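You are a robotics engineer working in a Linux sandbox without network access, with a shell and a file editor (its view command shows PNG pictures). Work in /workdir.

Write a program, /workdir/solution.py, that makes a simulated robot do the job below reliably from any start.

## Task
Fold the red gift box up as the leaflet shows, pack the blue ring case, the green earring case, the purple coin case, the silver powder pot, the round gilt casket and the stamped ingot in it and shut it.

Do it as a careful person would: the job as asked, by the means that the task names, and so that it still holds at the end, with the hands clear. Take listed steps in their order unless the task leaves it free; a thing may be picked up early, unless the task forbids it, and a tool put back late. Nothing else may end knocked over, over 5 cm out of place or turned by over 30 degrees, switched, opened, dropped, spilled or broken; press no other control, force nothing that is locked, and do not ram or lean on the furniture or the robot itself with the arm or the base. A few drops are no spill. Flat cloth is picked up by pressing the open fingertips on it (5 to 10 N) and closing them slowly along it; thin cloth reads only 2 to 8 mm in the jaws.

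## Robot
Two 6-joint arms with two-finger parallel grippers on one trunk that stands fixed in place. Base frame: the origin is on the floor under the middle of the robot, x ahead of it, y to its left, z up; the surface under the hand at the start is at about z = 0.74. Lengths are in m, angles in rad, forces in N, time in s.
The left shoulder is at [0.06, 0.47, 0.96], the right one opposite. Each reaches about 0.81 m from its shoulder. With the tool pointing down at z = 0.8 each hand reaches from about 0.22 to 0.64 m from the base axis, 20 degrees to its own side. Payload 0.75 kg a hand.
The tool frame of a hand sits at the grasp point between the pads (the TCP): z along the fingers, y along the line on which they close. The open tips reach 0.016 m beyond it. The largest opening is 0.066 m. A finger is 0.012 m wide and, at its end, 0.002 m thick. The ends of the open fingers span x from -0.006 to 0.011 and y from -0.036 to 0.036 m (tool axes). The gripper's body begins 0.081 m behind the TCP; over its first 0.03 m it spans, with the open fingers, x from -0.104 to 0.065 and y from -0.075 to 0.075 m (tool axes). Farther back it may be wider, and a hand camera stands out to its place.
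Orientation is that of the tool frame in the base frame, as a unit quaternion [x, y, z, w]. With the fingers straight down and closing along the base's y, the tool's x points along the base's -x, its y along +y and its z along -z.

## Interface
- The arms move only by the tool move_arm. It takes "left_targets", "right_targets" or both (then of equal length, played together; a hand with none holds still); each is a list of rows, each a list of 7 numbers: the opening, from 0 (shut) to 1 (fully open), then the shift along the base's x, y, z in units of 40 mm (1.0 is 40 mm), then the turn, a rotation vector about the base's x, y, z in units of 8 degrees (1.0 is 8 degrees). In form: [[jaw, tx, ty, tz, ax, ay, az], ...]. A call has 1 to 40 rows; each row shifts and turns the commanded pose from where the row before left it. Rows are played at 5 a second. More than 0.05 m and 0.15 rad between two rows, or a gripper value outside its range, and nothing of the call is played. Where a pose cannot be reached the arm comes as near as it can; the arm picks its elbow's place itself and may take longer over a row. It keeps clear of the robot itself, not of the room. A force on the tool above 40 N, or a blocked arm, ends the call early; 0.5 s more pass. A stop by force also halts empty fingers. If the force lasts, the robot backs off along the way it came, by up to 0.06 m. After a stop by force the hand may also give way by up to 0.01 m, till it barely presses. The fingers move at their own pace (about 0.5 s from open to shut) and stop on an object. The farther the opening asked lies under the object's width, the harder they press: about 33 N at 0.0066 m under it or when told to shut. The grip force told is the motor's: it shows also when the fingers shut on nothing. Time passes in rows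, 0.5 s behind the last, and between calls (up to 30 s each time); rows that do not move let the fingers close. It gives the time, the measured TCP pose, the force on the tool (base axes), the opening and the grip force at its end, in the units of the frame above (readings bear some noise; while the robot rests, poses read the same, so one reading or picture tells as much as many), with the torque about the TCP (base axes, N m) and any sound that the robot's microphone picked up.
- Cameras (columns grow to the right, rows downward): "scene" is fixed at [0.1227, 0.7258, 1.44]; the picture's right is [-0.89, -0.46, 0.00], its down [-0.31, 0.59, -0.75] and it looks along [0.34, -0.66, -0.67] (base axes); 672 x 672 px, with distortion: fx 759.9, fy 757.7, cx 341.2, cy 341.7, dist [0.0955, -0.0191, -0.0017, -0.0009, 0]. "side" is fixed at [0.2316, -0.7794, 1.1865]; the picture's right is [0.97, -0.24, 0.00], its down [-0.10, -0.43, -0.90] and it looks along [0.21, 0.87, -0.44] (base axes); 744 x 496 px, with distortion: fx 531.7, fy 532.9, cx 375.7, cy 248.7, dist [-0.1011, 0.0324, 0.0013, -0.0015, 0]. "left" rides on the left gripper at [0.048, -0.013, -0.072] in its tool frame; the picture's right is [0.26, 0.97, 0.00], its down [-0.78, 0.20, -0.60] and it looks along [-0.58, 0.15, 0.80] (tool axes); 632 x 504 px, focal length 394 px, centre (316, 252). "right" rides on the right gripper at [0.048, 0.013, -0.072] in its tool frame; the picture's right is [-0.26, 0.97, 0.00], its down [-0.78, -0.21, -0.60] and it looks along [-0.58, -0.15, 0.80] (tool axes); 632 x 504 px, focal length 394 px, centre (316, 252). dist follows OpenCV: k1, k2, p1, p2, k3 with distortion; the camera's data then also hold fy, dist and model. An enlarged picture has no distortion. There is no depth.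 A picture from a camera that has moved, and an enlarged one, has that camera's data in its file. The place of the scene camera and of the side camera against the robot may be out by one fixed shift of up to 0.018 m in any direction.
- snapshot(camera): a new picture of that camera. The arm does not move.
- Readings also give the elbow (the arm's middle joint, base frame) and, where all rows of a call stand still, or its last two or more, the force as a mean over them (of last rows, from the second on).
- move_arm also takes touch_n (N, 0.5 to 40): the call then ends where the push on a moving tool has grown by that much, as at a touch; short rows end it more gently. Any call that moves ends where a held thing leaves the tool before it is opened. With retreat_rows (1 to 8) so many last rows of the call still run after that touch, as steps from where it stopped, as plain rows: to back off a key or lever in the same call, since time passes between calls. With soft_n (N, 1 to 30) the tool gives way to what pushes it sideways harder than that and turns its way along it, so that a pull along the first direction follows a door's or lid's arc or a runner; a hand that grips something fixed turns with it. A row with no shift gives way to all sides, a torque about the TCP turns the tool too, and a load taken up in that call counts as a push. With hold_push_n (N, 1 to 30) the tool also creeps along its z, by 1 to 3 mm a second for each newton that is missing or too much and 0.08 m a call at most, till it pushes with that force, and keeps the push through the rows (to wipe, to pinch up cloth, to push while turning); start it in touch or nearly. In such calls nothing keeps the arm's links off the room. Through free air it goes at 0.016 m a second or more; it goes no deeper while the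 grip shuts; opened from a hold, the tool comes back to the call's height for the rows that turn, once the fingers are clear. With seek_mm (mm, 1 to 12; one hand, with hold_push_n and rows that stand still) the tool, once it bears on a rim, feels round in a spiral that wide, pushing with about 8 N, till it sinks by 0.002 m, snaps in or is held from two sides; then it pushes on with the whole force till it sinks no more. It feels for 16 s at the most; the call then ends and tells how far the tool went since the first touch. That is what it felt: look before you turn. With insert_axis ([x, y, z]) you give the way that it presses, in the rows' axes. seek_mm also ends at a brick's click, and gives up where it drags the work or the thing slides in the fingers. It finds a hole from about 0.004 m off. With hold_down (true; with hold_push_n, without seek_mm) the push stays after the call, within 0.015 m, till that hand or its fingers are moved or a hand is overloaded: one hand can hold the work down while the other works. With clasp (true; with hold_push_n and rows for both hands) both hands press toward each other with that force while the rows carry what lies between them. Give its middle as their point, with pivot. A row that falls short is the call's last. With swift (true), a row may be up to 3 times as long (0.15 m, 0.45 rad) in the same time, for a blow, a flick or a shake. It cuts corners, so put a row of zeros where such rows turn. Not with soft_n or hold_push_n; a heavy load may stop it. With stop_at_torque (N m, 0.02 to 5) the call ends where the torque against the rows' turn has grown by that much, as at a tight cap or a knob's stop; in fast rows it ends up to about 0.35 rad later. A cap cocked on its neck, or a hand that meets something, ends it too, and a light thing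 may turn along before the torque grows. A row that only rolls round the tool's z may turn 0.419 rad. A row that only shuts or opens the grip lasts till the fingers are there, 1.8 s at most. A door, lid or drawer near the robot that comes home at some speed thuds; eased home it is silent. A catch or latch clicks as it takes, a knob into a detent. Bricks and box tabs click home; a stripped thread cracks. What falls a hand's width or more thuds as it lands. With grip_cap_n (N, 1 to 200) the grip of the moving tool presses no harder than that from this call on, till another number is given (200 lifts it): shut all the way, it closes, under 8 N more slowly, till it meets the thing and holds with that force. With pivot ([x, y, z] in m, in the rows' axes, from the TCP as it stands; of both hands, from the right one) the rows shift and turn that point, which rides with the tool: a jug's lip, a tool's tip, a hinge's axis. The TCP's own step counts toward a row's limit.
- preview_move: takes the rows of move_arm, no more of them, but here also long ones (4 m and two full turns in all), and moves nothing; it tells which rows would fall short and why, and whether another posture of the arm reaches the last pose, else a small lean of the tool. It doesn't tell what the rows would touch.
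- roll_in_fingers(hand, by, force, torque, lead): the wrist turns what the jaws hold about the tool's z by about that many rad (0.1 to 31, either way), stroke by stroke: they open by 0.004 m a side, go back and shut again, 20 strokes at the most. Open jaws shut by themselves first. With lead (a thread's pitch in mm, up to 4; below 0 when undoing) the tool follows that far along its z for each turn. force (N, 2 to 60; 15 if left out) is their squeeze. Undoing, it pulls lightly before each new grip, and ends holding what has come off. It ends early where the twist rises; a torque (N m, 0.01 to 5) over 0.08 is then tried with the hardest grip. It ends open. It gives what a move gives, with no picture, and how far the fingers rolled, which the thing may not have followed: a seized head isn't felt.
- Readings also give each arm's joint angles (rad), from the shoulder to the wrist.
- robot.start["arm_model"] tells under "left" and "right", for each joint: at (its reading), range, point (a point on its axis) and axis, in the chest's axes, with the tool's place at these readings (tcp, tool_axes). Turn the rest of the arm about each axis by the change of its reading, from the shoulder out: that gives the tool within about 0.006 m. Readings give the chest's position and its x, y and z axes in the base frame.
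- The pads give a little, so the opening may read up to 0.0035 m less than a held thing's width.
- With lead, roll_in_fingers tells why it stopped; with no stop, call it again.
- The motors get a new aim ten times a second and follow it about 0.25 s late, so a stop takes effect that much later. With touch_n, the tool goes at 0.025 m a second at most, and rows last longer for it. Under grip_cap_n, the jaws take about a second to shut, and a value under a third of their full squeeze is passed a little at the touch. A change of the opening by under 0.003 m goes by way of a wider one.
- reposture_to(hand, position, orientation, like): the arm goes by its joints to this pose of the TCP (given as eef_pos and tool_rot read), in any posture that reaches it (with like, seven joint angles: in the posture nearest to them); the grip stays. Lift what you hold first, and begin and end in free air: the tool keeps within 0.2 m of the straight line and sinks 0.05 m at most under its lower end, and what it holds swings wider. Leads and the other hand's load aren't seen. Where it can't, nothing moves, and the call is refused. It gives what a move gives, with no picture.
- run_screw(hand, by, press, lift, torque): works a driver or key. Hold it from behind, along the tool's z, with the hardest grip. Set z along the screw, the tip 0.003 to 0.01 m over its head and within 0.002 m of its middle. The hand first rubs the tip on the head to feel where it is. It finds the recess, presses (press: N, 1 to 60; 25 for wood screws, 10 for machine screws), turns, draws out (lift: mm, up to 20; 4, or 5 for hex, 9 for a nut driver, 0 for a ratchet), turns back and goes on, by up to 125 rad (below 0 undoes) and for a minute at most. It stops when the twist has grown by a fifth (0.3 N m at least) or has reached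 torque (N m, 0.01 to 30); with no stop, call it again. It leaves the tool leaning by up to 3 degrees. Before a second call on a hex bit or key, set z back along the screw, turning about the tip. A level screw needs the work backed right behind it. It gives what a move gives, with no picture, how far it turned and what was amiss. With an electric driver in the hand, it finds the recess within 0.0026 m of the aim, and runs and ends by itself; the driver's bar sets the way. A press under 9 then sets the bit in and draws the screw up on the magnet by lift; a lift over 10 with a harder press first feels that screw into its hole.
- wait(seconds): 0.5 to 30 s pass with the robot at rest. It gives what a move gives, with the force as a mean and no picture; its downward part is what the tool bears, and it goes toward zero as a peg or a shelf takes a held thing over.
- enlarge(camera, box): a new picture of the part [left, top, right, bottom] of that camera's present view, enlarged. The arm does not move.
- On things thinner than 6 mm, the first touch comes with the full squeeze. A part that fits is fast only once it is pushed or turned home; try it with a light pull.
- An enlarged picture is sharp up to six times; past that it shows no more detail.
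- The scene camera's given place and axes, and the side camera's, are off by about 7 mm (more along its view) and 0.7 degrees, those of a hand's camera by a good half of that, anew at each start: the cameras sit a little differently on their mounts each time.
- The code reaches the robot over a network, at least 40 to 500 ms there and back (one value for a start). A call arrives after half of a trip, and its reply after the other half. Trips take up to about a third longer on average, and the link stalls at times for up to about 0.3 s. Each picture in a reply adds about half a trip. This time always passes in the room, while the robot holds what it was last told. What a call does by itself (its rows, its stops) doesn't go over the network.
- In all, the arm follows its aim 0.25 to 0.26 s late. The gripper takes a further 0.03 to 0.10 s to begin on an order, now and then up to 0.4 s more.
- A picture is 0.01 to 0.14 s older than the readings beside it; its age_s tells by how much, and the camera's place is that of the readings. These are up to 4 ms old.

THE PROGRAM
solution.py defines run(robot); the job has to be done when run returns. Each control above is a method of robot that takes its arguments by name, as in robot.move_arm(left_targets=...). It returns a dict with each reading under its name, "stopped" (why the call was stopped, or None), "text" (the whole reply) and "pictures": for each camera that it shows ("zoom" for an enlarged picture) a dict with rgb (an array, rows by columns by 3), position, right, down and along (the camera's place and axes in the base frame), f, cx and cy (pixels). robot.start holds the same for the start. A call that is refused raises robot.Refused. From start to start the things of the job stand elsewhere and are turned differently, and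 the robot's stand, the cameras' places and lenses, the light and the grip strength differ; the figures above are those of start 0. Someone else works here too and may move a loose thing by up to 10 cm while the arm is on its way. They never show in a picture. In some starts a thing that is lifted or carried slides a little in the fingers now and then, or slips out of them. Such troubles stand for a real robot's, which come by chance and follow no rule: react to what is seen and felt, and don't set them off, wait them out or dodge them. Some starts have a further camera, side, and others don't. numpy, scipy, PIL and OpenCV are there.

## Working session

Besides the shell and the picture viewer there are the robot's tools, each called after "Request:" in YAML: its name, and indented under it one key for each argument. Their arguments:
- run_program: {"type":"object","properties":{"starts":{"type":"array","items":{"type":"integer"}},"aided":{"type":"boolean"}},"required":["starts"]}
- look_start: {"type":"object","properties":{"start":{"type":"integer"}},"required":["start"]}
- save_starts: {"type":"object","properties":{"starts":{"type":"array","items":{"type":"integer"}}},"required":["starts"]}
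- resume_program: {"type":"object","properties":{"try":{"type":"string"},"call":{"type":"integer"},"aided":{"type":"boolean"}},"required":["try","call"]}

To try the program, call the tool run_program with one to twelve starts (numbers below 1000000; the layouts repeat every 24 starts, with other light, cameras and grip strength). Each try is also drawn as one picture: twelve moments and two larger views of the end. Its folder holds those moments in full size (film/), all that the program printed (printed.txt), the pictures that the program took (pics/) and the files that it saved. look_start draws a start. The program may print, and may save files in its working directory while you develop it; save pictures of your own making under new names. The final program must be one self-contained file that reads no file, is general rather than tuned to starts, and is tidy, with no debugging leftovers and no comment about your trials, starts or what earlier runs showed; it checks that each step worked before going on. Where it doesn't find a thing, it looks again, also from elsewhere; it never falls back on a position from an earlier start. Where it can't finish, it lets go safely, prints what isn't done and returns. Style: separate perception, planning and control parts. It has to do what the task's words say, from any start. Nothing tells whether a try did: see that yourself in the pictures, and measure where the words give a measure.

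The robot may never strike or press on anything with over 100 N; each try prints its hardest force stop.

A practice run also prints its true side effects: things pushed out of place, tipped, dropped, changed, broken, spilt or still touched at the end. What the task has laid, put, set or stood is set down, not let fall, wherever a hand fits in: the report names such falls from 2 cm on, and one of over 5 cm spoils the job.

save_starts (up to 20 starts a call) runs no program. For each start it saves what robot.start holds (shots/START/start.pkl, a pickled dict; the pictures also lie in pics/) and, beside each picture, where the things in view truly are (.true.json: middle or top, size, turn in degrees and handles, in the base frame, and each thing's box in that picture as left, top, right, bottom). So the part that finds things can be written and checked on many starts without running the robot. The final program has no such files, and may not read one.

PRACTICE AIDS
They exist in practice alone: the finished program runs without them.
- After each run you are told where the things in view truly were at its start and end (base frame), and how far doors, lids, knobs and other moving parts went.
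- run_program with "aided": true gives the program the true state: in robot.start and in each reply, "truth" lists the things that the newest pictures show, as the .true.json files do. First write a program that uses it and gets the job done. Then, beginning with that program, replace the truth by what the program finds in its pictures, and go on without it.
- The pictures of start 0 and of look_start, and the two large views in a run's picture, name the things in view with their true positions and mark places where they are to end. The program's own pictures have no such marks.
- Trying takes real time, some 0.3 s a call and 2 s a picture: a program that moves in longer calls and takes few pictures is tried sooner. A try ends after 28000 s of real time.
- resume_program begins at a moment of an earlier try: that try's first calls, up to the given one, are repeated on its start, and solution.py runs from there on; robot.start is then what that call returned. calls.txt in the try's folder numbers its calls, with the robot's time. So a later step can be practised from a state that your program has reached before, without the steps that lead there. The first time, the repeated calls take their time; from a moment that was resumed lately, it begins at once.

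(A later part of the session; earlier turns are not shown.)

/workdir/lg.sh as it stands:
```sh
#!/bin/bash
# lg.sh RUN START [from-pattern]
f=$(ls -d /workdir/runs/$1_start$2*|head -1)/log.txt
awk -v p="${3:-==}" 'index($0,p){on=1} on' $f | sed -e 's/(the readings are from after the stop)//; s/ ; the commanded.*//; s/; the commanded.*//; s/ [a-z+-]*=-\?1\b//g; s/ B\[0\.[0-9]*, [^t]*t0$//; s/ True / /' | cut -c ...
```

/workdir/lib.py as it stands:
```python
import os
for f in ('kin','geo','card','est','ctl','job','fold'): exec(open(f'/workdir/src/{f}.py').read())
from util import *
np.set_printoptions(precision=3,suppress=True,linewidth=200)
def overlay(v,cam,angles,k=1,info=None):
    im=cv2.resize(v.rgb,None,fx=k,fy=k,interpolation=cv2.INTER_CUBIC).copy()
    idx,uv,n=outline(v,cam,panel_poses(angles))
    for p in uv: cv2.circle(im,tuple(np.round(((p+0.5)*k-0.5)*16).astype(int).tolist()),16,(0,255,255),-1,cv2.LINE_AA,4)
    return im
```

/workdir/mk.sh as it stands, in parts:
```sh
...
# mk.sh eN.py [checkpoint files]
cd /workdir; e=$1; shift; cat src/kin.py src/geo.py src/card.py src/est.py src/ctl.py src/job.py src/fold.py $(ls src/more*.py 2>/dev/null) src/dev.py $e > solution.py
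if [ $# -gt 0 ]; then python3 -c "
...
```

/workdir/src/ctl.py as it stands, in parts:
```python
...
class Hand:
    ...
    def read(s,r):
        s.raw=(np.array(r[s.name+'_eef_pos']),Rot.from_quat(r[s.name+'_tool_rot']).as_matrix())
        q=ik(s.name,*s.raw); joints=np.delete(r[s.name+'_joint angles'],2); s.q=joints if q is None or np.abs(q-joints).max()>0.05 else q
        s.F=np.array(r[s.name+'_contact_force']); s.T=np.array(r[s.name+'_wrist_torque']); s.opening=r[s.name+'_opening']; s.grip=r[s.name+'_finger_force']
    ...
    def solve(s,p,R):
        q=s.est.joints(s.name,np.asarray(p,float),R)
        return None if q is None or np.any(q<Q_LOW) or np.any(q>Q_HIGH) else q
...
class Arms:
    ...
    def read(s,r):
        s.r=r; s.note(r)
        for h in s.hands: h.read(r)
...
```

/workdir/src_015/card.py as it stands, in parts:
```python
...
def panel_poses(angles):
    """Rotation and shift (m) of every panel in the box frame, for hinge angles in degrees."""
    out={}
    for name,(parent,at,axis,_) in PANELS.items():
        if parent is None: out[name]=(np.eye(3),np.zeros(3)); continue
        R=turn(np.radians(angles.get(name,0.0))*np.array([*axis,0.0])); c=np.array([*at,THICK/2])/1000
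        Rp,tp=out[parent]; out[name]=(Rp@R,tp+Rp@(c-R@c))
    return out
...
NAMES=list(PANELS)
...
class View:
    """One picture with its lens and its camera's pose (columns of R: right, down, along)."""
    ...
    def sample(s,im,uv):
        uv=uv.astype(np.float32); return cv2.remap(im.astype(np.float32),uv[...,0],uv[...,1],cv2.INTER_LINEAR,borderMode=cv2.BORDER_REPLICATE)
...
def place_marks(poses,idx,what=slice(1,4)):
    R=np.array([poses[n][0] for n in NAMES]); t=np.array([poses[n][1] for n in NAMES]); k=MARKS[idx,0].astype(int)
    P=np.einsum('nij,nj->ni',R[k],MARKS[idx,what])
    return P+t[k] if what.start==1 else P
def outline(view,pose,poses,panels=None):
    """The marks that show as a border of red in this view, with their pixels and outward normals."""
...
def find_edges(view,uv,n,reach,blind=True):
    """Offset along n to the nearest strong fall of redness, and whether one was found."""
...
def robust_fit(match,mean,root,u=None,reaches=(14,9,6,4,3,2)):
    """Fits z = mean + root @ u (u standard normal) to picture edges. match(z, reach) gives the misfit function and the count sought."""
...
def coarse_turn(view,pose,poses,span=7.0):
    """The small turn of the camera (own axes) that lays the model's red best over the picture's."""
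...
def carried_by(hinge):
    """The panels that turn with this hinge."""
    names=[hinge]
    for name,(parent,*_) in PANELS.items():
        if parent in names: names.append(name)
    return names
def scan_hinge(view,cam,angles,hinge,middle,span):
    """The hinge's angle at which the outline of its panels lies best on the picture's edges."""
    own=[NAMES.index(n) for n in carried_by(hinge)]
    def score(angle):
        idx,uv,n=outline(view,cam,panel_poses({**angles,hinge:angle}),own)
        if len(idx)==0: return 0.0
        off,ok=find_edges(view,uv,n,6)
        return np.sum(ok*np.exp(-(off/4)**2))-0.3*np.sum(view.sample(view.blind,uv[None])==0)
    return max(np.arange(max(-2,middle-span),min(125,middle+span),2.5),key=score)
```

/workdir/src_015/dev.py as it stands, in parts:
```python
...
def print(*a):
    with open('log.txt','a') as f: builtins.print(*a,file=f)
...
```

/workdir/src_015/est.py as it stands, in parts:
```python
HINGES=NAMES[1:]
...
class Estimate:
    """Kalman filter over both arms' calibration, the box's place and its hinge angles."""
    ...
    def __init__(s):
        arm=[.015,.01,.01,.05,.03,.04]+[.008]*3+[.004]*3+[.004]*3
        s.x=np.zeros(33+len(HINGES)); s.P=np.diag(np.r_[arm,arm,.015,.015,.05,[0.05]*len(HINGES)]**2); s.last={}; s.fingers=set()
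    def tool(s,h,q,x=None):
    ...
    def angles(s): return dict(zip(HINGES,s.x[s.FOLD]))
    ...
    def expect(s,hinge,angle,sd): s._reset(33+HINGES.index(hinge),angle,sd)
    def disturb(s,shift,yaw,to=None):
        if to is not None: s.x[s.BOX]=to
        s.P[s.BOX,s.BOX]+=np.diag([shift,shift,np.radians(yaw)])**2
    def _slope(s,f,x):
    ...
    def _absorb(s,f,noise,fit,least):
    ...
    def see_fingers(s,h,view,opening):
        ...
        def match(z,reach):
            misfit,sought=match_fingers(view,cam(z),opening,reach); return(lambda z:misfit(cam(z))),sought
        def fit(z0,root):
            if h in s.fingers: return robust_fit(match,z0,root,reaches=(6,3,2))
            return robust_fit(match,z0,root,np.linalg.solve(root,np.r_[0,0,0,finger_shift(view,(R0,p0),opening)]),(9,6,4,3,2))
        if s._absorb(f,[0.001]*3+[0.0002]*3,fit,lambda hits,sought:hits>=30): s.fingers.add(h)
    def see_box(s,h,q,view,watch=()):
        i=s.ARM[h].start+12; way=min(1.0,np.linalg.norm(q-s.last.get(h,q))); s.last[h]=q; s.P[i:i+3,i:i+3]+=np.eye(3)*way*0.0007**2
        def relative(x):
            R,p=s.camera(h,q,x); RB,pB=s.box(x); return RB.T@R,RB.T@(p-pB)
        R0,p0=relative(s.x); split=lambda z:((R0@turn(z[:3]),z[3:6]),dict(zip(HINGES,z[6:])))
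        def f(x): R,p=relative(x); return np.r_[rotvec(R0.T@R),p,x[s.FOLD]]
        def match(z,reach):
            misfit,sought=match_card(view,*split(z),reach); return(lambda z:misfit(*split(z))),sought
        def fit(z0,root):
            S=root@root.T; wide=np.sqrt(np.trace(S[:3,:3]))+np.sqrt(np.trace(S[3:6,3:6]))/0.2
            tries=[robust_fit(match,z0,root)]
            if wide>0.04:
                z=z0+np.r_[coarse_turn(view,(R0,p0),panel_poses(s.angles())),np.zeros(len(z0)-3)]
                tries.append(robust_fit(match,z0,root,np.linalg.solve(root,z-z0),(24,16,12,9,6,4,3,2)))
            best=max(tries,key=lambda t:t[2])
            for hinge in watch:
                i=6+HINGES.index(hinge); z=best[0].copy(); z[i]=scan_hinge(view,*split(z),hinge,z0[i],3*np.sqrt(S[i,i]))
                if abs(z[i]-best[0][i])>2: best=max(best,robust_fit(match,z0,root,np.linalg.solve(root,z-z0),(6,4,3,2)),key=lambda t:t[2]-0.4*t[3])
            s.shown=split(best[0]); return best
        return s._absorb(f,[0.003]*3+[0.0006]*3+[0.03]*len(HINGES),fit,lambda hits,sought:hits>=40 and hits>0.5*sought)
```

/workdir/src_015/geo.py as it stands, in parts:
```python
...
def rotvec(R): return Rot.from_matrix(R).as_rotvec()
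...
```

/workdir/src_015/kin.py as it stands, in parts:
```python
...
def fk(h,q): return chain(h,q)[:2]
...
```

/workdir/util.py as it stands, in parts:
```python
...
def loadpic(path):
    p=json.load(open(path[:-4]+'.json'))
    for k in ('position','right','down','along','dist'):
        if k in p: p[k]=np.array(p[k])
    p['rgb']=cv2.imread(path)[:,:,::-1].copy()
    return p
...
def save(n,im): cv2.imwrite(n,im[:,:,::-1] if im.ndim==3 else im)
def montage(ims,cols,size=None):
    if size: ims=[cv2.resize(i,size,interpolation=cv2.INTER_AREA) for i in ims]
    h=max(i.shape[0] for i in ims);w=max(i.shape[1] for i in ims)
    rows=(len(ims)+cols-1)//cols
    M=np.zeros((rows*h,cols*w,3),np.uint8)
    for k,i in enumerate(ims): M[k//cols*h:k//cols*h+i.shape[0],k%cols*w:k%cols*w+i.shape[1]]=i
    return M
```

View /workdir/tmp/m.png

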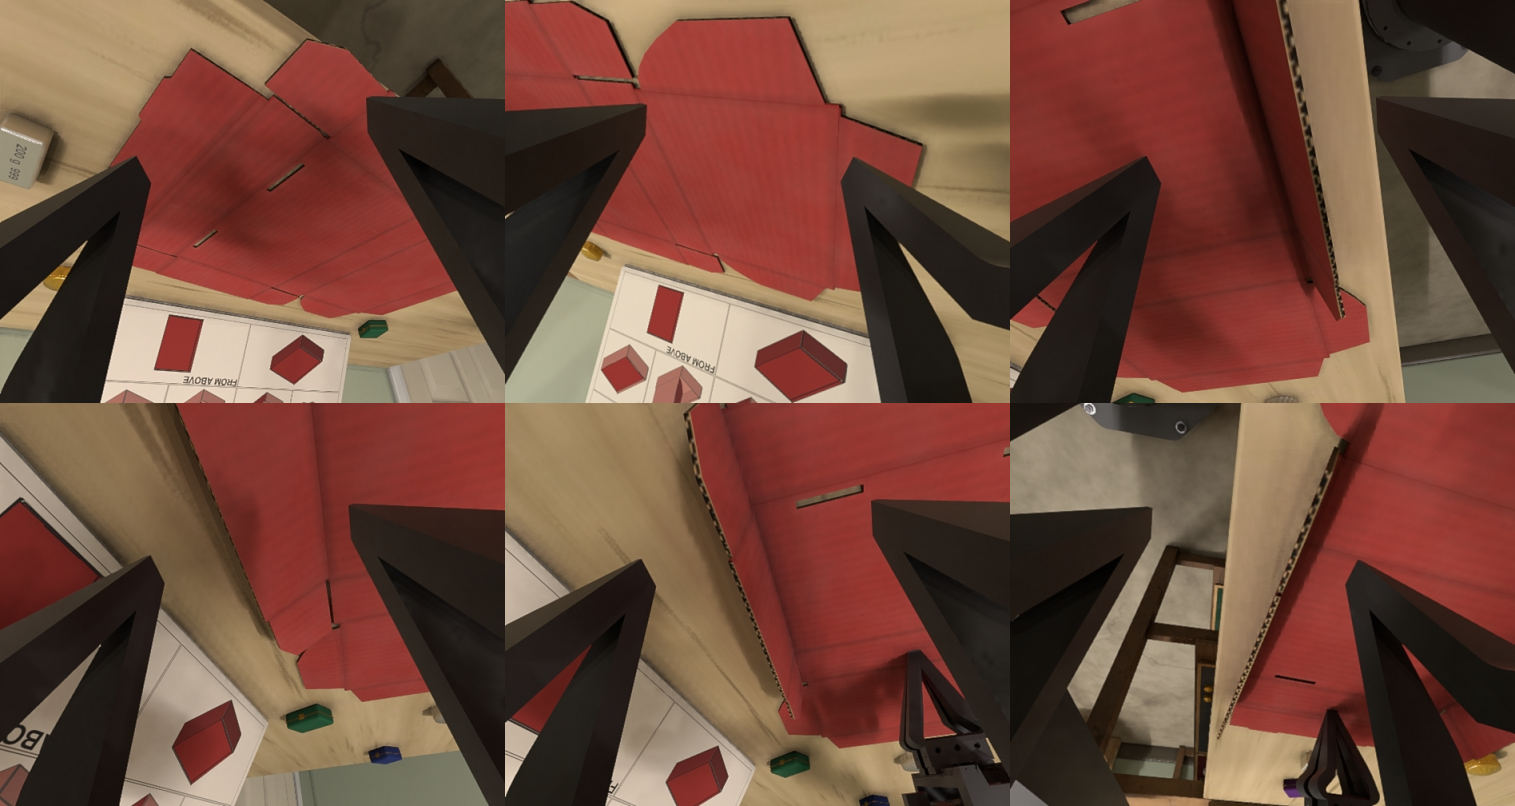

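```bash
cd /workdir; cat > tq.py <<'EOF'
from lib import *
import sys,glob
for d in sys.argv[1:]:
    for f in sorted(glob.glob(f'runs/{d}*/data.jsonl')):
        print(f); D=[json.loads(l) for l in open(f)]
        for i,r in enumerate(D):
            if r['tag']=='shut' and D[i-1]['tag']=='land':
                out=[]
                for r in D[i-2:i+1]:
                    q=np.array(r['q']); p,R=fk(r['h'],q); T=R.T@np.array(r['T']); F=R.T@np.array(r['F'])
                    out.append(f"{r['tag']} F{F.round(0)} T{T.round(2)}")
                print(D[i]['t'],r['h'][0],f'y.x {R[0,1]:.1f}',' | '.join(out),D[i+1]['tag'] if i+1<len(D) else '')
EOF
python3 tq.py 015 014_start9; grep -h -A1 "turn->5" runs/015_start{10,15,9}/log.txt | grep turn | cut -c1-120
```

```text
runs/015_start10/data.jsonl
54.0 r y.x -1.0 free F[-1. -1. -4.] T[-0.15  0.25  0.07] | land F[  5.   2. -20.] T[0.37 0.37 0.1 ] | shut F[  4.   2. -24.] T[ 0.65 -0.2   0.01] turn->56,47
66.5 r y.x -1.0 free F[-1. -1. -4.] T[-0.18  0.22 -0.01] | land F[  3.   2. -21.] T[0.44 0.45 0.12] | shut F[  6.   3. -26.] T[0.47 0.17 0.19] turn->75,45
127.9 r y.x -1.0 free F[ 0.  1. -4.] T[-0.17  0.23 -0.01] | land F[  7.  18. -19.] T[0.33 0.16 0.14] | shut F[ -3.  -3. -12.] T[ 0.13 -0.17 -0.04] turn->56,47
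140.8 r y.x -1.0 free F[-2. -2. -4.] T[-0.18  0.21 -0.04] | land F[  1.   9. -17.] T[-0.54  0.24  0.07] | shut F[ -9.  -9. -16.] T[-0.79  0.18  0.1 ] turn->62,48
153.3 r y.x -1.0 free F[ 1.  2. -4.] T[-0.21  0.21  0.03] | land F[ -1.   5. -15.] T[-0.67  0.34  0.02] | shut F[ -0.   7. -17.] T[-0.21 -0.01  0.06] turn->79,43
runs/015_start15/data.jsonl
50.3 r y.x -1.0 free F[-2. -2. -4.] T[-0.18  0.2  -0.07] | land F[ -1.   1. -25.] T[-1.05  0.47 -0.01] | shut F[ 2.  1. -1.] T[-0.    0.    0.04] free
57.9 r y.x -1.0 free F[-3. -2. -3.] T[-0.21  0.21 -0.07] | land F[ -2.   0. -15.] T[0.12 0.32 0.02] | shut F[  4.   9. -28.] T[1.47 0.03 0.  ] turn->56,47
69.7 r y.x -1.0 free F[-2. -1. -4.] T[-0.18  0.21 -0.09] | land F[  1.   5. -21.] T[ 0.39  0.38 -0.06] | shut F[  4.   8. -29.] T[ 0.89 -0.05 -0.01] turn->73,45
81.6 r y.x -1.0 free F[-1. -1. -4.] T[-0.22  0.19 -0.07] | land F[ -0.   4. -22.] T[ 0.39  0.38 -0.01] | shut F[  2.   7. -27.] T[ 0.82 -0.02 -0.08] turn->72,46
93.0 r y.x -1.0 free F[-2. -0. -3.] T[-0.2   0.2  -0.03] | land F[ -2.   3. -20.] T[0.34 0.29 0.02] | shut F[ -4.  -2. -20.] T[ 0.22  0.15 -0.19] turn->84,41
runs/015_start9/data.jsonl
54.8 r y.x -1.0 free F[-3. -1. -3.] T[-0.12  0.16 -0.1 ] | land F[  1.   1. -21.] T[0.37 0.36 0.13] | shut F[ -1.   4. -30.] T[ 0.51  0.42 -0.09] turn->56,47
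67.8 r y.x -1.0 free F[-2. -1. -3.] T[-0.2   0.1   0.03] | land F[ -3.   0. -15.] T[ 0.26  0.34 -0.07] | shut F[ -0.   4. -23.] T[ 0.58 -0.09 -0.08] turn->73,45
80.9 r y.x -1.0 free F[-3. -2. -2.] T[-0.08  0.19 -0.1 ] | land F[ -0.   4. -19.] T[ 0.5   0.27 -0.06] | shut F[ -1.   2. -22.] T[ 0.51  0.   -0.16] turn->84,41
runs/014_start9/data.jsonl
41.4 r y.x -1.0 free F[ 0. -0. -5.] T[-0.19  0.07  0.06] | land F[  1.   5. -18.] T[ 0.61  0.12 -0.1 ] | shut F[ -1.   6. -29.] T[ 0.85  0.08 -0.01] turn->66,51
57.6 r y.x -1.0 free F[-2. -3. -2.] T[-0.21  0.06  0.06] | land F[ -2.  -0. -13.] T[ 0.31  0.24 -0.12] | shut F[ -2.   5. -26.] T[ 0.69 -0.01 -0.1 ] turn->93,44
#28 turn->56,47 r e[-1.0 1.2 -0.5] r[0.1 -0.3 0.4] F[-3 -2 20] o43.5 g10 | side-=55 B[0.415, -0.104, 0.741],-4,t0
#59 turn->56,47 r e[-6.5 -3.3 -16.0] r[-0.7 1.4 -0.3] F[-3 -3 19] o15.6 g0 | side+=7 side-=76 B[0.432, -0.099, 0.742],-4
#33 turn->56,47 r e[-1.5 -9.6 -17.5] r[-2.3 -0.1 -0.1] F[-10 -7 6] o0.4 g0 | side-=1 B[0.419, -0.066, 0.741],3,t0
#28 turn->56,47 r e[-1.7 -0.4 -1.0] r[0.0 -5.3 0.8] F[9 6 3] o41.3 g10 | side-=49 B[0.421, -0.046, 0.741],4,t0
```

```bash
cd /workdir; python3 - <<'EOF'
s=open('src/card.py').read()
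a=s.index("def scan_hinge(")
s=s[:a]+'''def search_card(view,cam,angles,hinge,shift,yaw):
    """The likeliest few (camera pose, hinge angle) pairs on a grid of box shifts, turns and hinge angles."""
    R,p=cam; scale=view.f[0]*max(0.3,-R[2,2])/max(p[2],0.1); step=max(0.003,shift/6)
    seen=cv2.GaussianBlur(np.where(view.blind,0,np.where(view.red,1.0,-1.0)).astype(np.float32),(0,0),0.5*step*scale); seen=np.pad(seen[1:-1,1:-1],1)
    known=cv2.erode(np.pad(~view.blind[1:-1,1:-1],1).astype(np.float32),np.ones((7,7)))
    centre=(p-R[:,2]*p[2]/min(R[2,2],-0.3))*[1,1,0]; d=np.arange(-shift,shift+1e-6,step); grid=np.stack(np.meshgrid(d,d,np.arange(-3,4)*yaw/3),-1).reshape(-1,3)
    turns=Rot.from_rotvec(grid[:,2:]*[0,0,1]).as_matrix(); Rs=turns@R; ps=turns@(p-centre)+centre+grid*[1,1,0]
    def score(angles,panels):
        poses=panel_poses(angles); idx,_,n=outline(view,cam,poses,panels); idx,n=idx[::2],n[::2]
        if len(idx)==0: return np.zeros(len(grid))
        c=(place_marks(poses,idx)[None]-ps[:,None])@Rs; uv=c[...,:2]/np.maximum(c[...,2:],1e-3)*view.f+view.c; n=n*0.6*step*scale
        return np.sum(view.sample(known,uv)*((view.sample(seen,uv-n)-view.sample(seen,uv+n))/2-0.2),1)
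    own=[NAMES.index(n) for n in carried_by(hinge)] if hinge else []
    fixed=score(angles,[k for k in range(len(NAMES)) if k not in own])-2*np.sum((grid/[shift,shift,yaw])**2,1); found=[]
    for angle in np.arange(0,126,7) if hinge else [None]:
        total=fixed+(score({**angles,hinge:angle},own) if hinge else 0); k=total.argmax(); found.append((total[k],(Rs[k],ps[k]),angle))
    best=[]
    for _,pose,angle in sorted(found,key=lambda f:-f[0]):
        if len(best)<3 and all(abs(angle-b[1])>10 for b in best): best.append((pose,angle))
    return best
def support(view,cam,angles,panels=None):
    """How many marks of these panels lie on an edge of the picture, and how many should."""
    idx,uv,n=outline(view,cam,panel_poses(angles),panels)
    if len(idx)==0: return 0,0
    off,ok=find_edges(view,uv,n,3); free=view.sample(view.blind,uv[None])[0]==0
    return int(np.sum(ok&(np.abs(off)<1.5))),int(np.sum(free|ok))
'''
open('src/card.py','w').write(s)
s=open('src/est.py').read()
a=s.index("        def fit(z0,root):\n            S=root@root.T")
s=s[:a]+'''        def fit(z0,root):
            S=root@root.T; refine=lambda z,reaches:robust_fit(match,z0,root,np.linalg.solve(root,z-z0),reaches); tries=[]
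            if np.sqrt(s.P[i-9,i-9])>0.02:
                tries.append(robust_fit(match,z0,root))
                tries.append(refine(z0+np.r_[coarse_turn(view,(R0,p0),panel_poses(s.angles())),np.zeros(len(z0)-3)],(24,16,12,9,6,4,3,2)))
            elif watch or s.spread()>0.003:
                for(R,p),angle in search_card(view,(R0,p0),s.angles(),watch,max(0.006,3*s.spread()),max(0.03,3*np.sqrt(s.P[32,32]))):
                    z=np.r_[rotvec(R0.T@R),p,z0[6:]]
                    if watch: z[6+HINGES.index(watch)]=angle
                    tries.append(refine(z,(10,6,3,2)))
            else: tries.append(robust_fit(match,z0,root))
            z,C,hits,sought=max(tries,key=lambda t:t[2]-0.5*t[3]); s.shown=split(z); s.own=None
            if watch:
                s.own=support(view,*split(z),[NAMES.index(n) for n in carried_by(watch)])
                if s.own[0]<max(8,0.6*s.own[1]): hits=0
            return z,C,hits,sought
        return s._absorb(f,[0.003]*3+[0.0006]*3+[0.03]*len(HINGES),fit,lambda hits,sought:hits>=40 and hits>0.6*sought)
    def spread(s): return float(np.sqrt(max(s.P[30,30],s.P[31,31])-s.sure))
'''
s=s.replace("def see_box(s,h,q,view,watch=()):","def see_box(s,h,q,view,watch=None):")
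s=s.replace("    def spread(s): return float(np.sqrt(max(s.P[30,30],s.P[31,31])-s.sure))\n","")
s=s.replace("s.spread()>0.003","s.loose[0]>0.002").replace("3*s.spread()","3*s.loose[0]").replace("3*np.sqrt(s.P[32,32])","3*s.loose[1]")
s=s.replace("s.fingers=set()","s.fingers=set(); s.loose=np.zeros(2); s.views={h:0 for h in s.ARM}")
s=s.replace("        s.P[s.BOX,s.BOX]+=np.diag([shift,shift,np.radians(yaw)])**2","        s.P[s.BOX,s.BOX]+=np.diag([shift,shift,np.radians(yaw)])**2; s.loose=np.hypot(s.loose,[shift,np.radians(yaw)])")
s=s.replace("if np.sqrt(s.P[i-9,i-9])>0.02:","if s.views[h]<3:")
s=s.replace("        return s._absorb(f,[0.003]*3+[0.0006]*3+[0.03]*len(HINGES),fit,lambda hits,sought:hits>=40 and hits>0.6*sought)",
"""        if not s._absorb(f,[0.003]*3+[0.0006]*3+[0.03]*len(HINGES),fit,lambda hits,sought:hits>=40 and hits>0.6*sought): return False
        s.loose=np.zeros(2); s.views[h]+=1
        return True""")
open('src/est.py','w').write(s)
EOF
cat > rp.py <<'EOF'
# offline replay of the looks of an old run (log-driven)
from lib import *
import sys,re,time,os
d=glob.glob(f'runs/{sys.argv[1]}*')[0]; D=[json.loads(l) for l in open(d+'/data.jsonl')]
T={int(l.split()[0]):float(l.split()[1]) for l in open(d+'/calls.txt')}
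pics=[f for f in sorted(glob.glob(d+'/pics/*.png')) if f.endswith(('left.png','right.png')) and '/000_' not in f]
L=open(d+'/log.txt').read().split('\n'); E=Estimate(); name=None; k=0; ims=[]
for i,l in enumerate(L):
    nums=lambda l:np.array(re.findall(r'-?\d+\.\d*',l),float)
    if l.startswith('blank'): E.x[E.BOX]=nums(l)[:3]
    if l.startswith('   felt'): E.disturb(0.006,2,nums(l)[:3])
    if l.startswith('== '): name=l.split()[1]
    m=re.match(r'#(\d+) look (.)',l)
    if not m: continue
    n=int(m[1]); h={'l':'left','r':'right'}[m[2]]; q=np.array([r for r in D if r['h']==h and r['t']<=T[n]+0.01][-1]['q']); v=View(loadpic(pics[k])); k+=1; watch=None
    if L[i+1].startswith('   guess'): E.disturb(0.008,2.5); E.expect(name,float(L[i+1].split()[1]),30); watch=name
    elif 'pinch' in L[i-1]: E.disturb(0.002,1); E.expect(name,83,30); E.expect('side'+name[-1],E.angles()['side'+name[-1]],4); watch=name
    t=time.time(); E.see_fingers(h,v,0.066); ok=E.see_box(h,q,v,watch); b=E.x[E.BOX]
    print(n,h[0],ok,E.info,E.own,f'{time.time()-t:.1f}s B[{b[0]:.4f} {b[1]:.4f} {np.degrees(b[2]):.1f}]',watch,f'{E.shown[1][watch]:.0f}' if watch else '','|',l.split('|')[1][:60])
    if not ok: ims.append(overlay(v,*E.shown))
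if ims: save('tmp/m.png',montage(ims[:6],3,(505,403)))
EOF
python3 rp.py 015_start10 & python3 rp.py 015_start15 > tmp/o15; wait; cat tmp/o15
```

```text
4 l True (187, 229, 0.5) None 2.2s B[0.4261 -0.1032 -8.7] None  |   B[0.429, -0.106, 0.741],-8,t0
5 r True (239, 280, 1.4) None 2.8s B[0.4290 -0.1049 -8.2] None  |   B[0.429, -0.106, 0.741],-8,t0
7 l True (198, 238, 1.2) None 2.5s B[0.4292 -0.1049 -8.2] None  |   B[0.429, -0.106, 0.741],-8,t0
8 r True (238, 293, 2.6) None 2.2s B[0.4296 -0.1046 -8.2] None  |   B[0.429, -0.106, 0.741],-8,t0
10 l True (275, 303, 0.2) None 2.0s B[0.4297 -0.1046 -8.2] None  |   B[0.429, -0.106, 0.741],-8,t0
11 r True (324, 382, 2.0) None 2.0s B[0.4297 -0.1043 -8.2] None  |   B[0.429, -0.106, 0.741],-8,t0
13 l True (139, 143, 0.6) None 0.4s B[0.4297 -0.1046 -8.2] None  |   B[0.429, -0.106, 0.741],-8,t0
14 r True (177, 190, 0.9) None 0.5s B[0.4297 -0.1042 -8.2] None  |   B[0.429, -0.106, 0.741],-8,t0
20 l False (29, 29, 0.9) None 0.2s B[0.4144 -0.1017 -1.9] None  |   B[0.416, -0.104, 0.742],-4,t0
21 r False (33, 41, 0.5) None 0.3s B[0.4144 -0.1017 -1.9] None  |   B[0.416, -0.104, 0.742],-4,t0
24 r True (157, 173, 1.0) None 0.4s B[0.4153 -0.1015 -3.4] None  |   B[0.416, -0.104, 0.742],-4,t0
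30 r True (152, 174, 0.5) (26, 31) 1.3s B[0.4156 -0.1018 -3.5] side- 24 |  side-=24 B[0.416, -0.104, 0.742],-4,t0
36 r True (138, 174, 0.2) (33, 45) 1.2s B[0.4146 -0.1009 -3.4] side- 39 |  side-=39 B[0.416, -0.104, 0.741],-4,t0
41 r True (166, 176, 1.1) (38, 39) 1.1s B[0.4218 -0.0986 -3.2] side- 65 |  side-=64 B[0.422, -0.101, 0.742],-3,t0
46 r True (156, 163, 0.8) (38, 38) 1.1s B[0.4279 -0.0963 -2.9] side- 71 |  side-=71 B[0.428, -0.099, 0.741],-3,t0
51 r True (152, 157, 0.4) (37, 37) 1.1s B[0.4302 -0.0955 -2.7] side- 77 |  side-=76 B[0.431, -0.099, 0.742],-3,t0
55 r True (130, 141, 0.9) None 0.4s B[0.4305 -0.0955 -2.7] None  |   B[0.431, -0.099, 0.742],-3,t0
61 r True (116, 126, 1.0) (54, 57) 1.0s B[0.4340 -0.0959 -3.2] side+ 8 |  side+=7 B[0.434, -0.099, 0.741],-3,t0
67 r True (95, 106, 0.1) (25, 29) 1.0s B[0.4342 -0.0964 -3.0] side+ 29 |  side+=29 B[0.434, -0.099, 0.741],-3,t0
73 r True (71, 76, 0.4) (23, 25) 0.9s B[0.4330 -0.0967 -3.2] side+ 56 |  side+=56 B[0.432, -0.098, 0.742],-4,t0
78 r True (77, 79, 4.9) (24, 26) 0.9s B[0.4167 -0.0931 -4.9] side+ 72 |  side+=71 fear+=-1 bear+=-1 side-=76 B[0.416, -0.094, 0.742]
83 r True (100, 103, 0.6) (31, 31) 0.9s B[0.4121 -0.0925 -5.7] side+ 76 |  side+=77 fear+=-1 bear+=-1 side-=76 B[0.412, -0.094, 0.742]
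90 r True (97, 111, 0.8) None 0.6s B[0.4125 -0.0929 -5.7] None  |  bear+=-1 side-=76 B[0.413, -0.095, 0.741],-6,t0
96 r True (191, 196, 7.8) (12, 12) 1.8s B[0.4130 -0.0933 -5.6] fear- 0 |  bear+=-1 side-=76 B[0.414, -0.096, 0.741],-6,t0
98 r True (98, 129, 0.7) None 0.6s B[0.4131 -0.0935 -5.6] None  |  fear+=-1 bear+=-1 side+=77 B[0.414, -0.096, 0.741],-6,t0
104 r True (100, 111, 7.9) (9, 10) 1.1s B[0.4137 -0.0936 -5.5] fear+ -0 |  bear+=-1 side+=77 B[0.414, -0.096, 0.741],-6,t0
111 l True (65, 95, 0.3) None 0.4s B[0.4134 -0.0931 -5.5] None  |  side-=76 B[0.413, -0.096, 0.742],-6,t0
117 l True (151, 180, 8.5) (20, 20) 1.0s B[0.4132 -0.0949 -5.6] bear- 0 |  bear-=-1 side-=76 B[0.413, -0.097, 0.741],-6,t0
4 l True (192, 234, 3.1) None 2.5s B[0.4449 -0.0533 7.2] None  |   B[0.455, -0.056, 0.741],7,t0
5 r True (225, 279, 1.0) None 2.6s B[0.4479 -0.0534 7.6] None  |   B[0.455, -0.056, 0.741],7,t0
7 l True (205, 235, 0.7) None 2.4s B[0.4481 -0.0535 7.6] None  |   B[0.455, -0.056, 0.741],7,t0
8 r True (209, 271, 9.3) None 2.1s B[0.4472 -0.0541 7.3] None  |   B[0.455, -0.056, 0.741],7,t0
10 l True (295, 332, 2.2) None 2.2s B[0.4475 -0.0546 7.3] None  |   B[0.455, -0.056, 0.741],7,t0
11 r True (266, 291, 1.4) None 2.0s B[0.4479 -0.0542 7.3] None  |   B[0.455, -0.056, 0.741],7,t0
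13 l True (135, 156, 1.0) None 0.5s B[0.4481 -0.0544 7.3] None  |   B[0.455, -0.056, 0.741],7,t0
14 r True (174, 186, 1.8) None 0.7s B[0.4484 -0.0540 7.3] None  |   B[0.455, -0.056, 0.741],7,t0
20 l True (45, 48, 1.8) None 0.4s B[0.4248 -0.0583 3.8] None  |   B[0.434, -0.058, 0.742],4,t0
21 r True (71, 83, 4.3) None 0.4s B[0.4264 -0.0575 4.1] None  |   B[0.434, -0.058, 0.742],4,t0
24 r True (178, 198, 0.5) None 0.4s B[0.4265 -0.0574 4.1] None  |   B[0.434, -0.058, 0.742],4,t0
29 r True (153, 181, 0.2) (40, 42) 1.1s B[0.4250 -0.0568 3.7] side- 0 |   B[0.433, -0.058, 0.742],4,t0
35 r True (90, 133, 2.8) (21, 31) 1.3s B[0.4137 -0.0624 2.9] side- 22 |  side-=1 B[0.421, -0.065, 0.741],3,t0
41 r True (154, 189, 0.9) (58, 59) 1.2s B[0.4178 -0.0609 2.5] side- 20 |  side-=20 B[0.426, -0.061, 0.741],2,t0
47 r True (128, 177, 0.2) (42, 55) 1.1s B[0.4189 -0.0593 2.6] side- 35 |  side-=34 B[0.427, -0.061, 0.741],2,t0
53 r True (98, 132, 1.2) (39, 40) 1.3s B[0.4219 -0.0626 2.0] side- 70 |  side-=69 B[0.43, -0.065, 0.742],2,t0
58 r True (69, 82, 4.4) (27, 29) 1.0s B[0.4322 -0.0604 2.6] side- 116 |  side-=116 fear-=-1 bear-=-1 B[0.44, -0.062, 0.741],3,t0
62 r False (26, 156, 0.8) None 0.3s B[0.4322 -0.0604 2.6] None  |   B[0.452, -0.06, 0.741],4,t0
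```

```bash
cd /workdir; ./lg.sh 015 15 | head -40 | cut -c1-150; python3 - <<'EOF'
from util import *
fs=[f for f in sorted(glob.glob('runs/015_start15/pics/*.png')) if '/000' not in f]
sel=[fs[i] for i in (10,11,12,16)]
save('tmp/m.png',montage([cv2.imread(f)[:,:,::-1] for f in sel],4,(400,320)))
EOF
```

```text
== drag [ 0.4484 -0.054   0.1275] [ 0.415  -0.0544  0.    ]
#16 land r e[-0.5 -2.5 -0.4] r[-0.1 0.4 -0.4] F[-11 -8 14] o0.1 g18 | 
#16 land l e[-0.7 2.4 -0.8] r[0.0 0.5 -0.1] F[-3 5 14] o0.0 g16 | 
#17 hold r e[-0.1 0.0 0.1] r[-0.1 0.4 -0.4] F[8 5 8] o0.1 g18 | 
#17 hold l e[-0.1 0.0 0.2] r[0.0 0.3 -0.1] F[6 -6 5] o0.0 g16 | 
#18 drag r e[5.9 -5.5 0.2] r[-0.1 -0.1 -1.0] F[14 5 5] o0.1 g18 | 
#18 drag l e[-1.4 -1.2 0.3] r[-0.1 -0.2 -0.4] F[8 -6 6] o0.0 g16 | 
   felt [ 0.42   -0.0574  0.0321]
#20 look l (45, 48, 1.7) B[0.4247 -0.0583 3.8]  | 
#21 look r (72, 83, 4.3) B[0.4263 -0.0575 4.1]  | 
== side- right lean 14
#24 look r (179, 198, 0.5) B[0.4265 -0.0574 4.1]  | 
#26 land r e[0.9 -0.5 2.4] r[-0.1 0.1 -0.4] F[-2 -6 25] o62.3 g1 | 
#27 shut r e[-10.2 0.5 -1.0] r[-1.0 1.1 0.1] F[-1 -2 1] o44.7 g1 | 
   TEXT stopped in row 5 (right hand): the force on the tool passed its limit at 40 N
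#29 look r (152, 181, 0.2) B[0.4250 -0.0568 3.7]  | 
   guess 0
#31 land r e[-1.9 -0.9 0.1] r[-0.2 0.2 -0.1] F[-1 -2 14] o62.1 g0 | 
#32 shut r e[-2.5 0.0 0.1] r[-0.5 0.4 -0.0] F[-10 -10 26] o57.1 g11 | 
#33 turn->56,47 r e[-1.5 -9.6 -17.5] r[-2.3 -0.1 -0.1] F[-10 -7 6] o0.4 g0 |
#35 look r (89, 133, 4.8) B[0.4138 -0.0624 2.9] side-=22 |
   guess 26
#37 land r e[-1.6 -1.1 0.3] r[-0.2 0.5 -0.4] F[-5 -6 20] o63.9 g0 |
#38 shut r e[-0.8 -0.1 -0.2] r[-0.1 0.2 -0.3] F[-9 -11 27] o57.5 g11 |
#39 turn->73,45 r e[2.9 -1.2 -5.7] r[-0.5 -0.5 -0.4] F[-4 -1 14] o28.3 g0 | side-=20
#41 look r (154, 189, 2.4) B[0.4177 -0.0609 2.5] side-=21 | side-=20
   guess 36
#43 land r e[-0.4 -1.6 0.2] r[-0.0 0.2 -0.4] F[-4 -5 21] o64.6 g0 | side-=20
#44 shut r e[0.6 -0.6 0.1] r[-0.1 0.2 -0.2] F[-7 -9 25] o54.3 g12 | side-=21
#45 turn->72,46 r e[-1.2 0.8 -1.7] r[0.2 -0.4 0.7] F[-8 -5 21] o39.8 g11 | side-=73
#47 look r (128, 178, 0.3) B[0.4189 -0.0593 2.6] side-=35 | side-=34
   guess 36
#49 land r e[0.3 -2.2 0.3] r[-0.0 0.3 -0.4] F[-3 -3 20] o59.1 g0 | side-=34
#50 shut r e[5.8 -0.8 -0.1] r[0.2 -0.5 0.0] F[1 -1 20] o36.1 g6 | side-=54
#51 turn->84,41 r e[1.2 -6.2 -15.0] r[-0.9 -0.7 -0.1] F[-6 -4 9] o2.7 g12 | side-=133
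#53 look r (97, 132, 5.7) B[0.4220 -0.0626 2.0] side-=69 | side-=69
   guess 42
#55 land r e[-0.1 -1.9 0.3] r[-0.1 0.3 -0.2] F[-2 -5 20] o64.9 g0 | side-=68
#56 wrap a43->146,25 r e[-6.1 1.1 1.1] r[-0.7 0.5 0.3] F[-7 -6 4] o23.4 g2 | side-=136 fear-=-4 bear-=-4
   TEXT stopped in row 16 (right hand): the held thing left the tool
```

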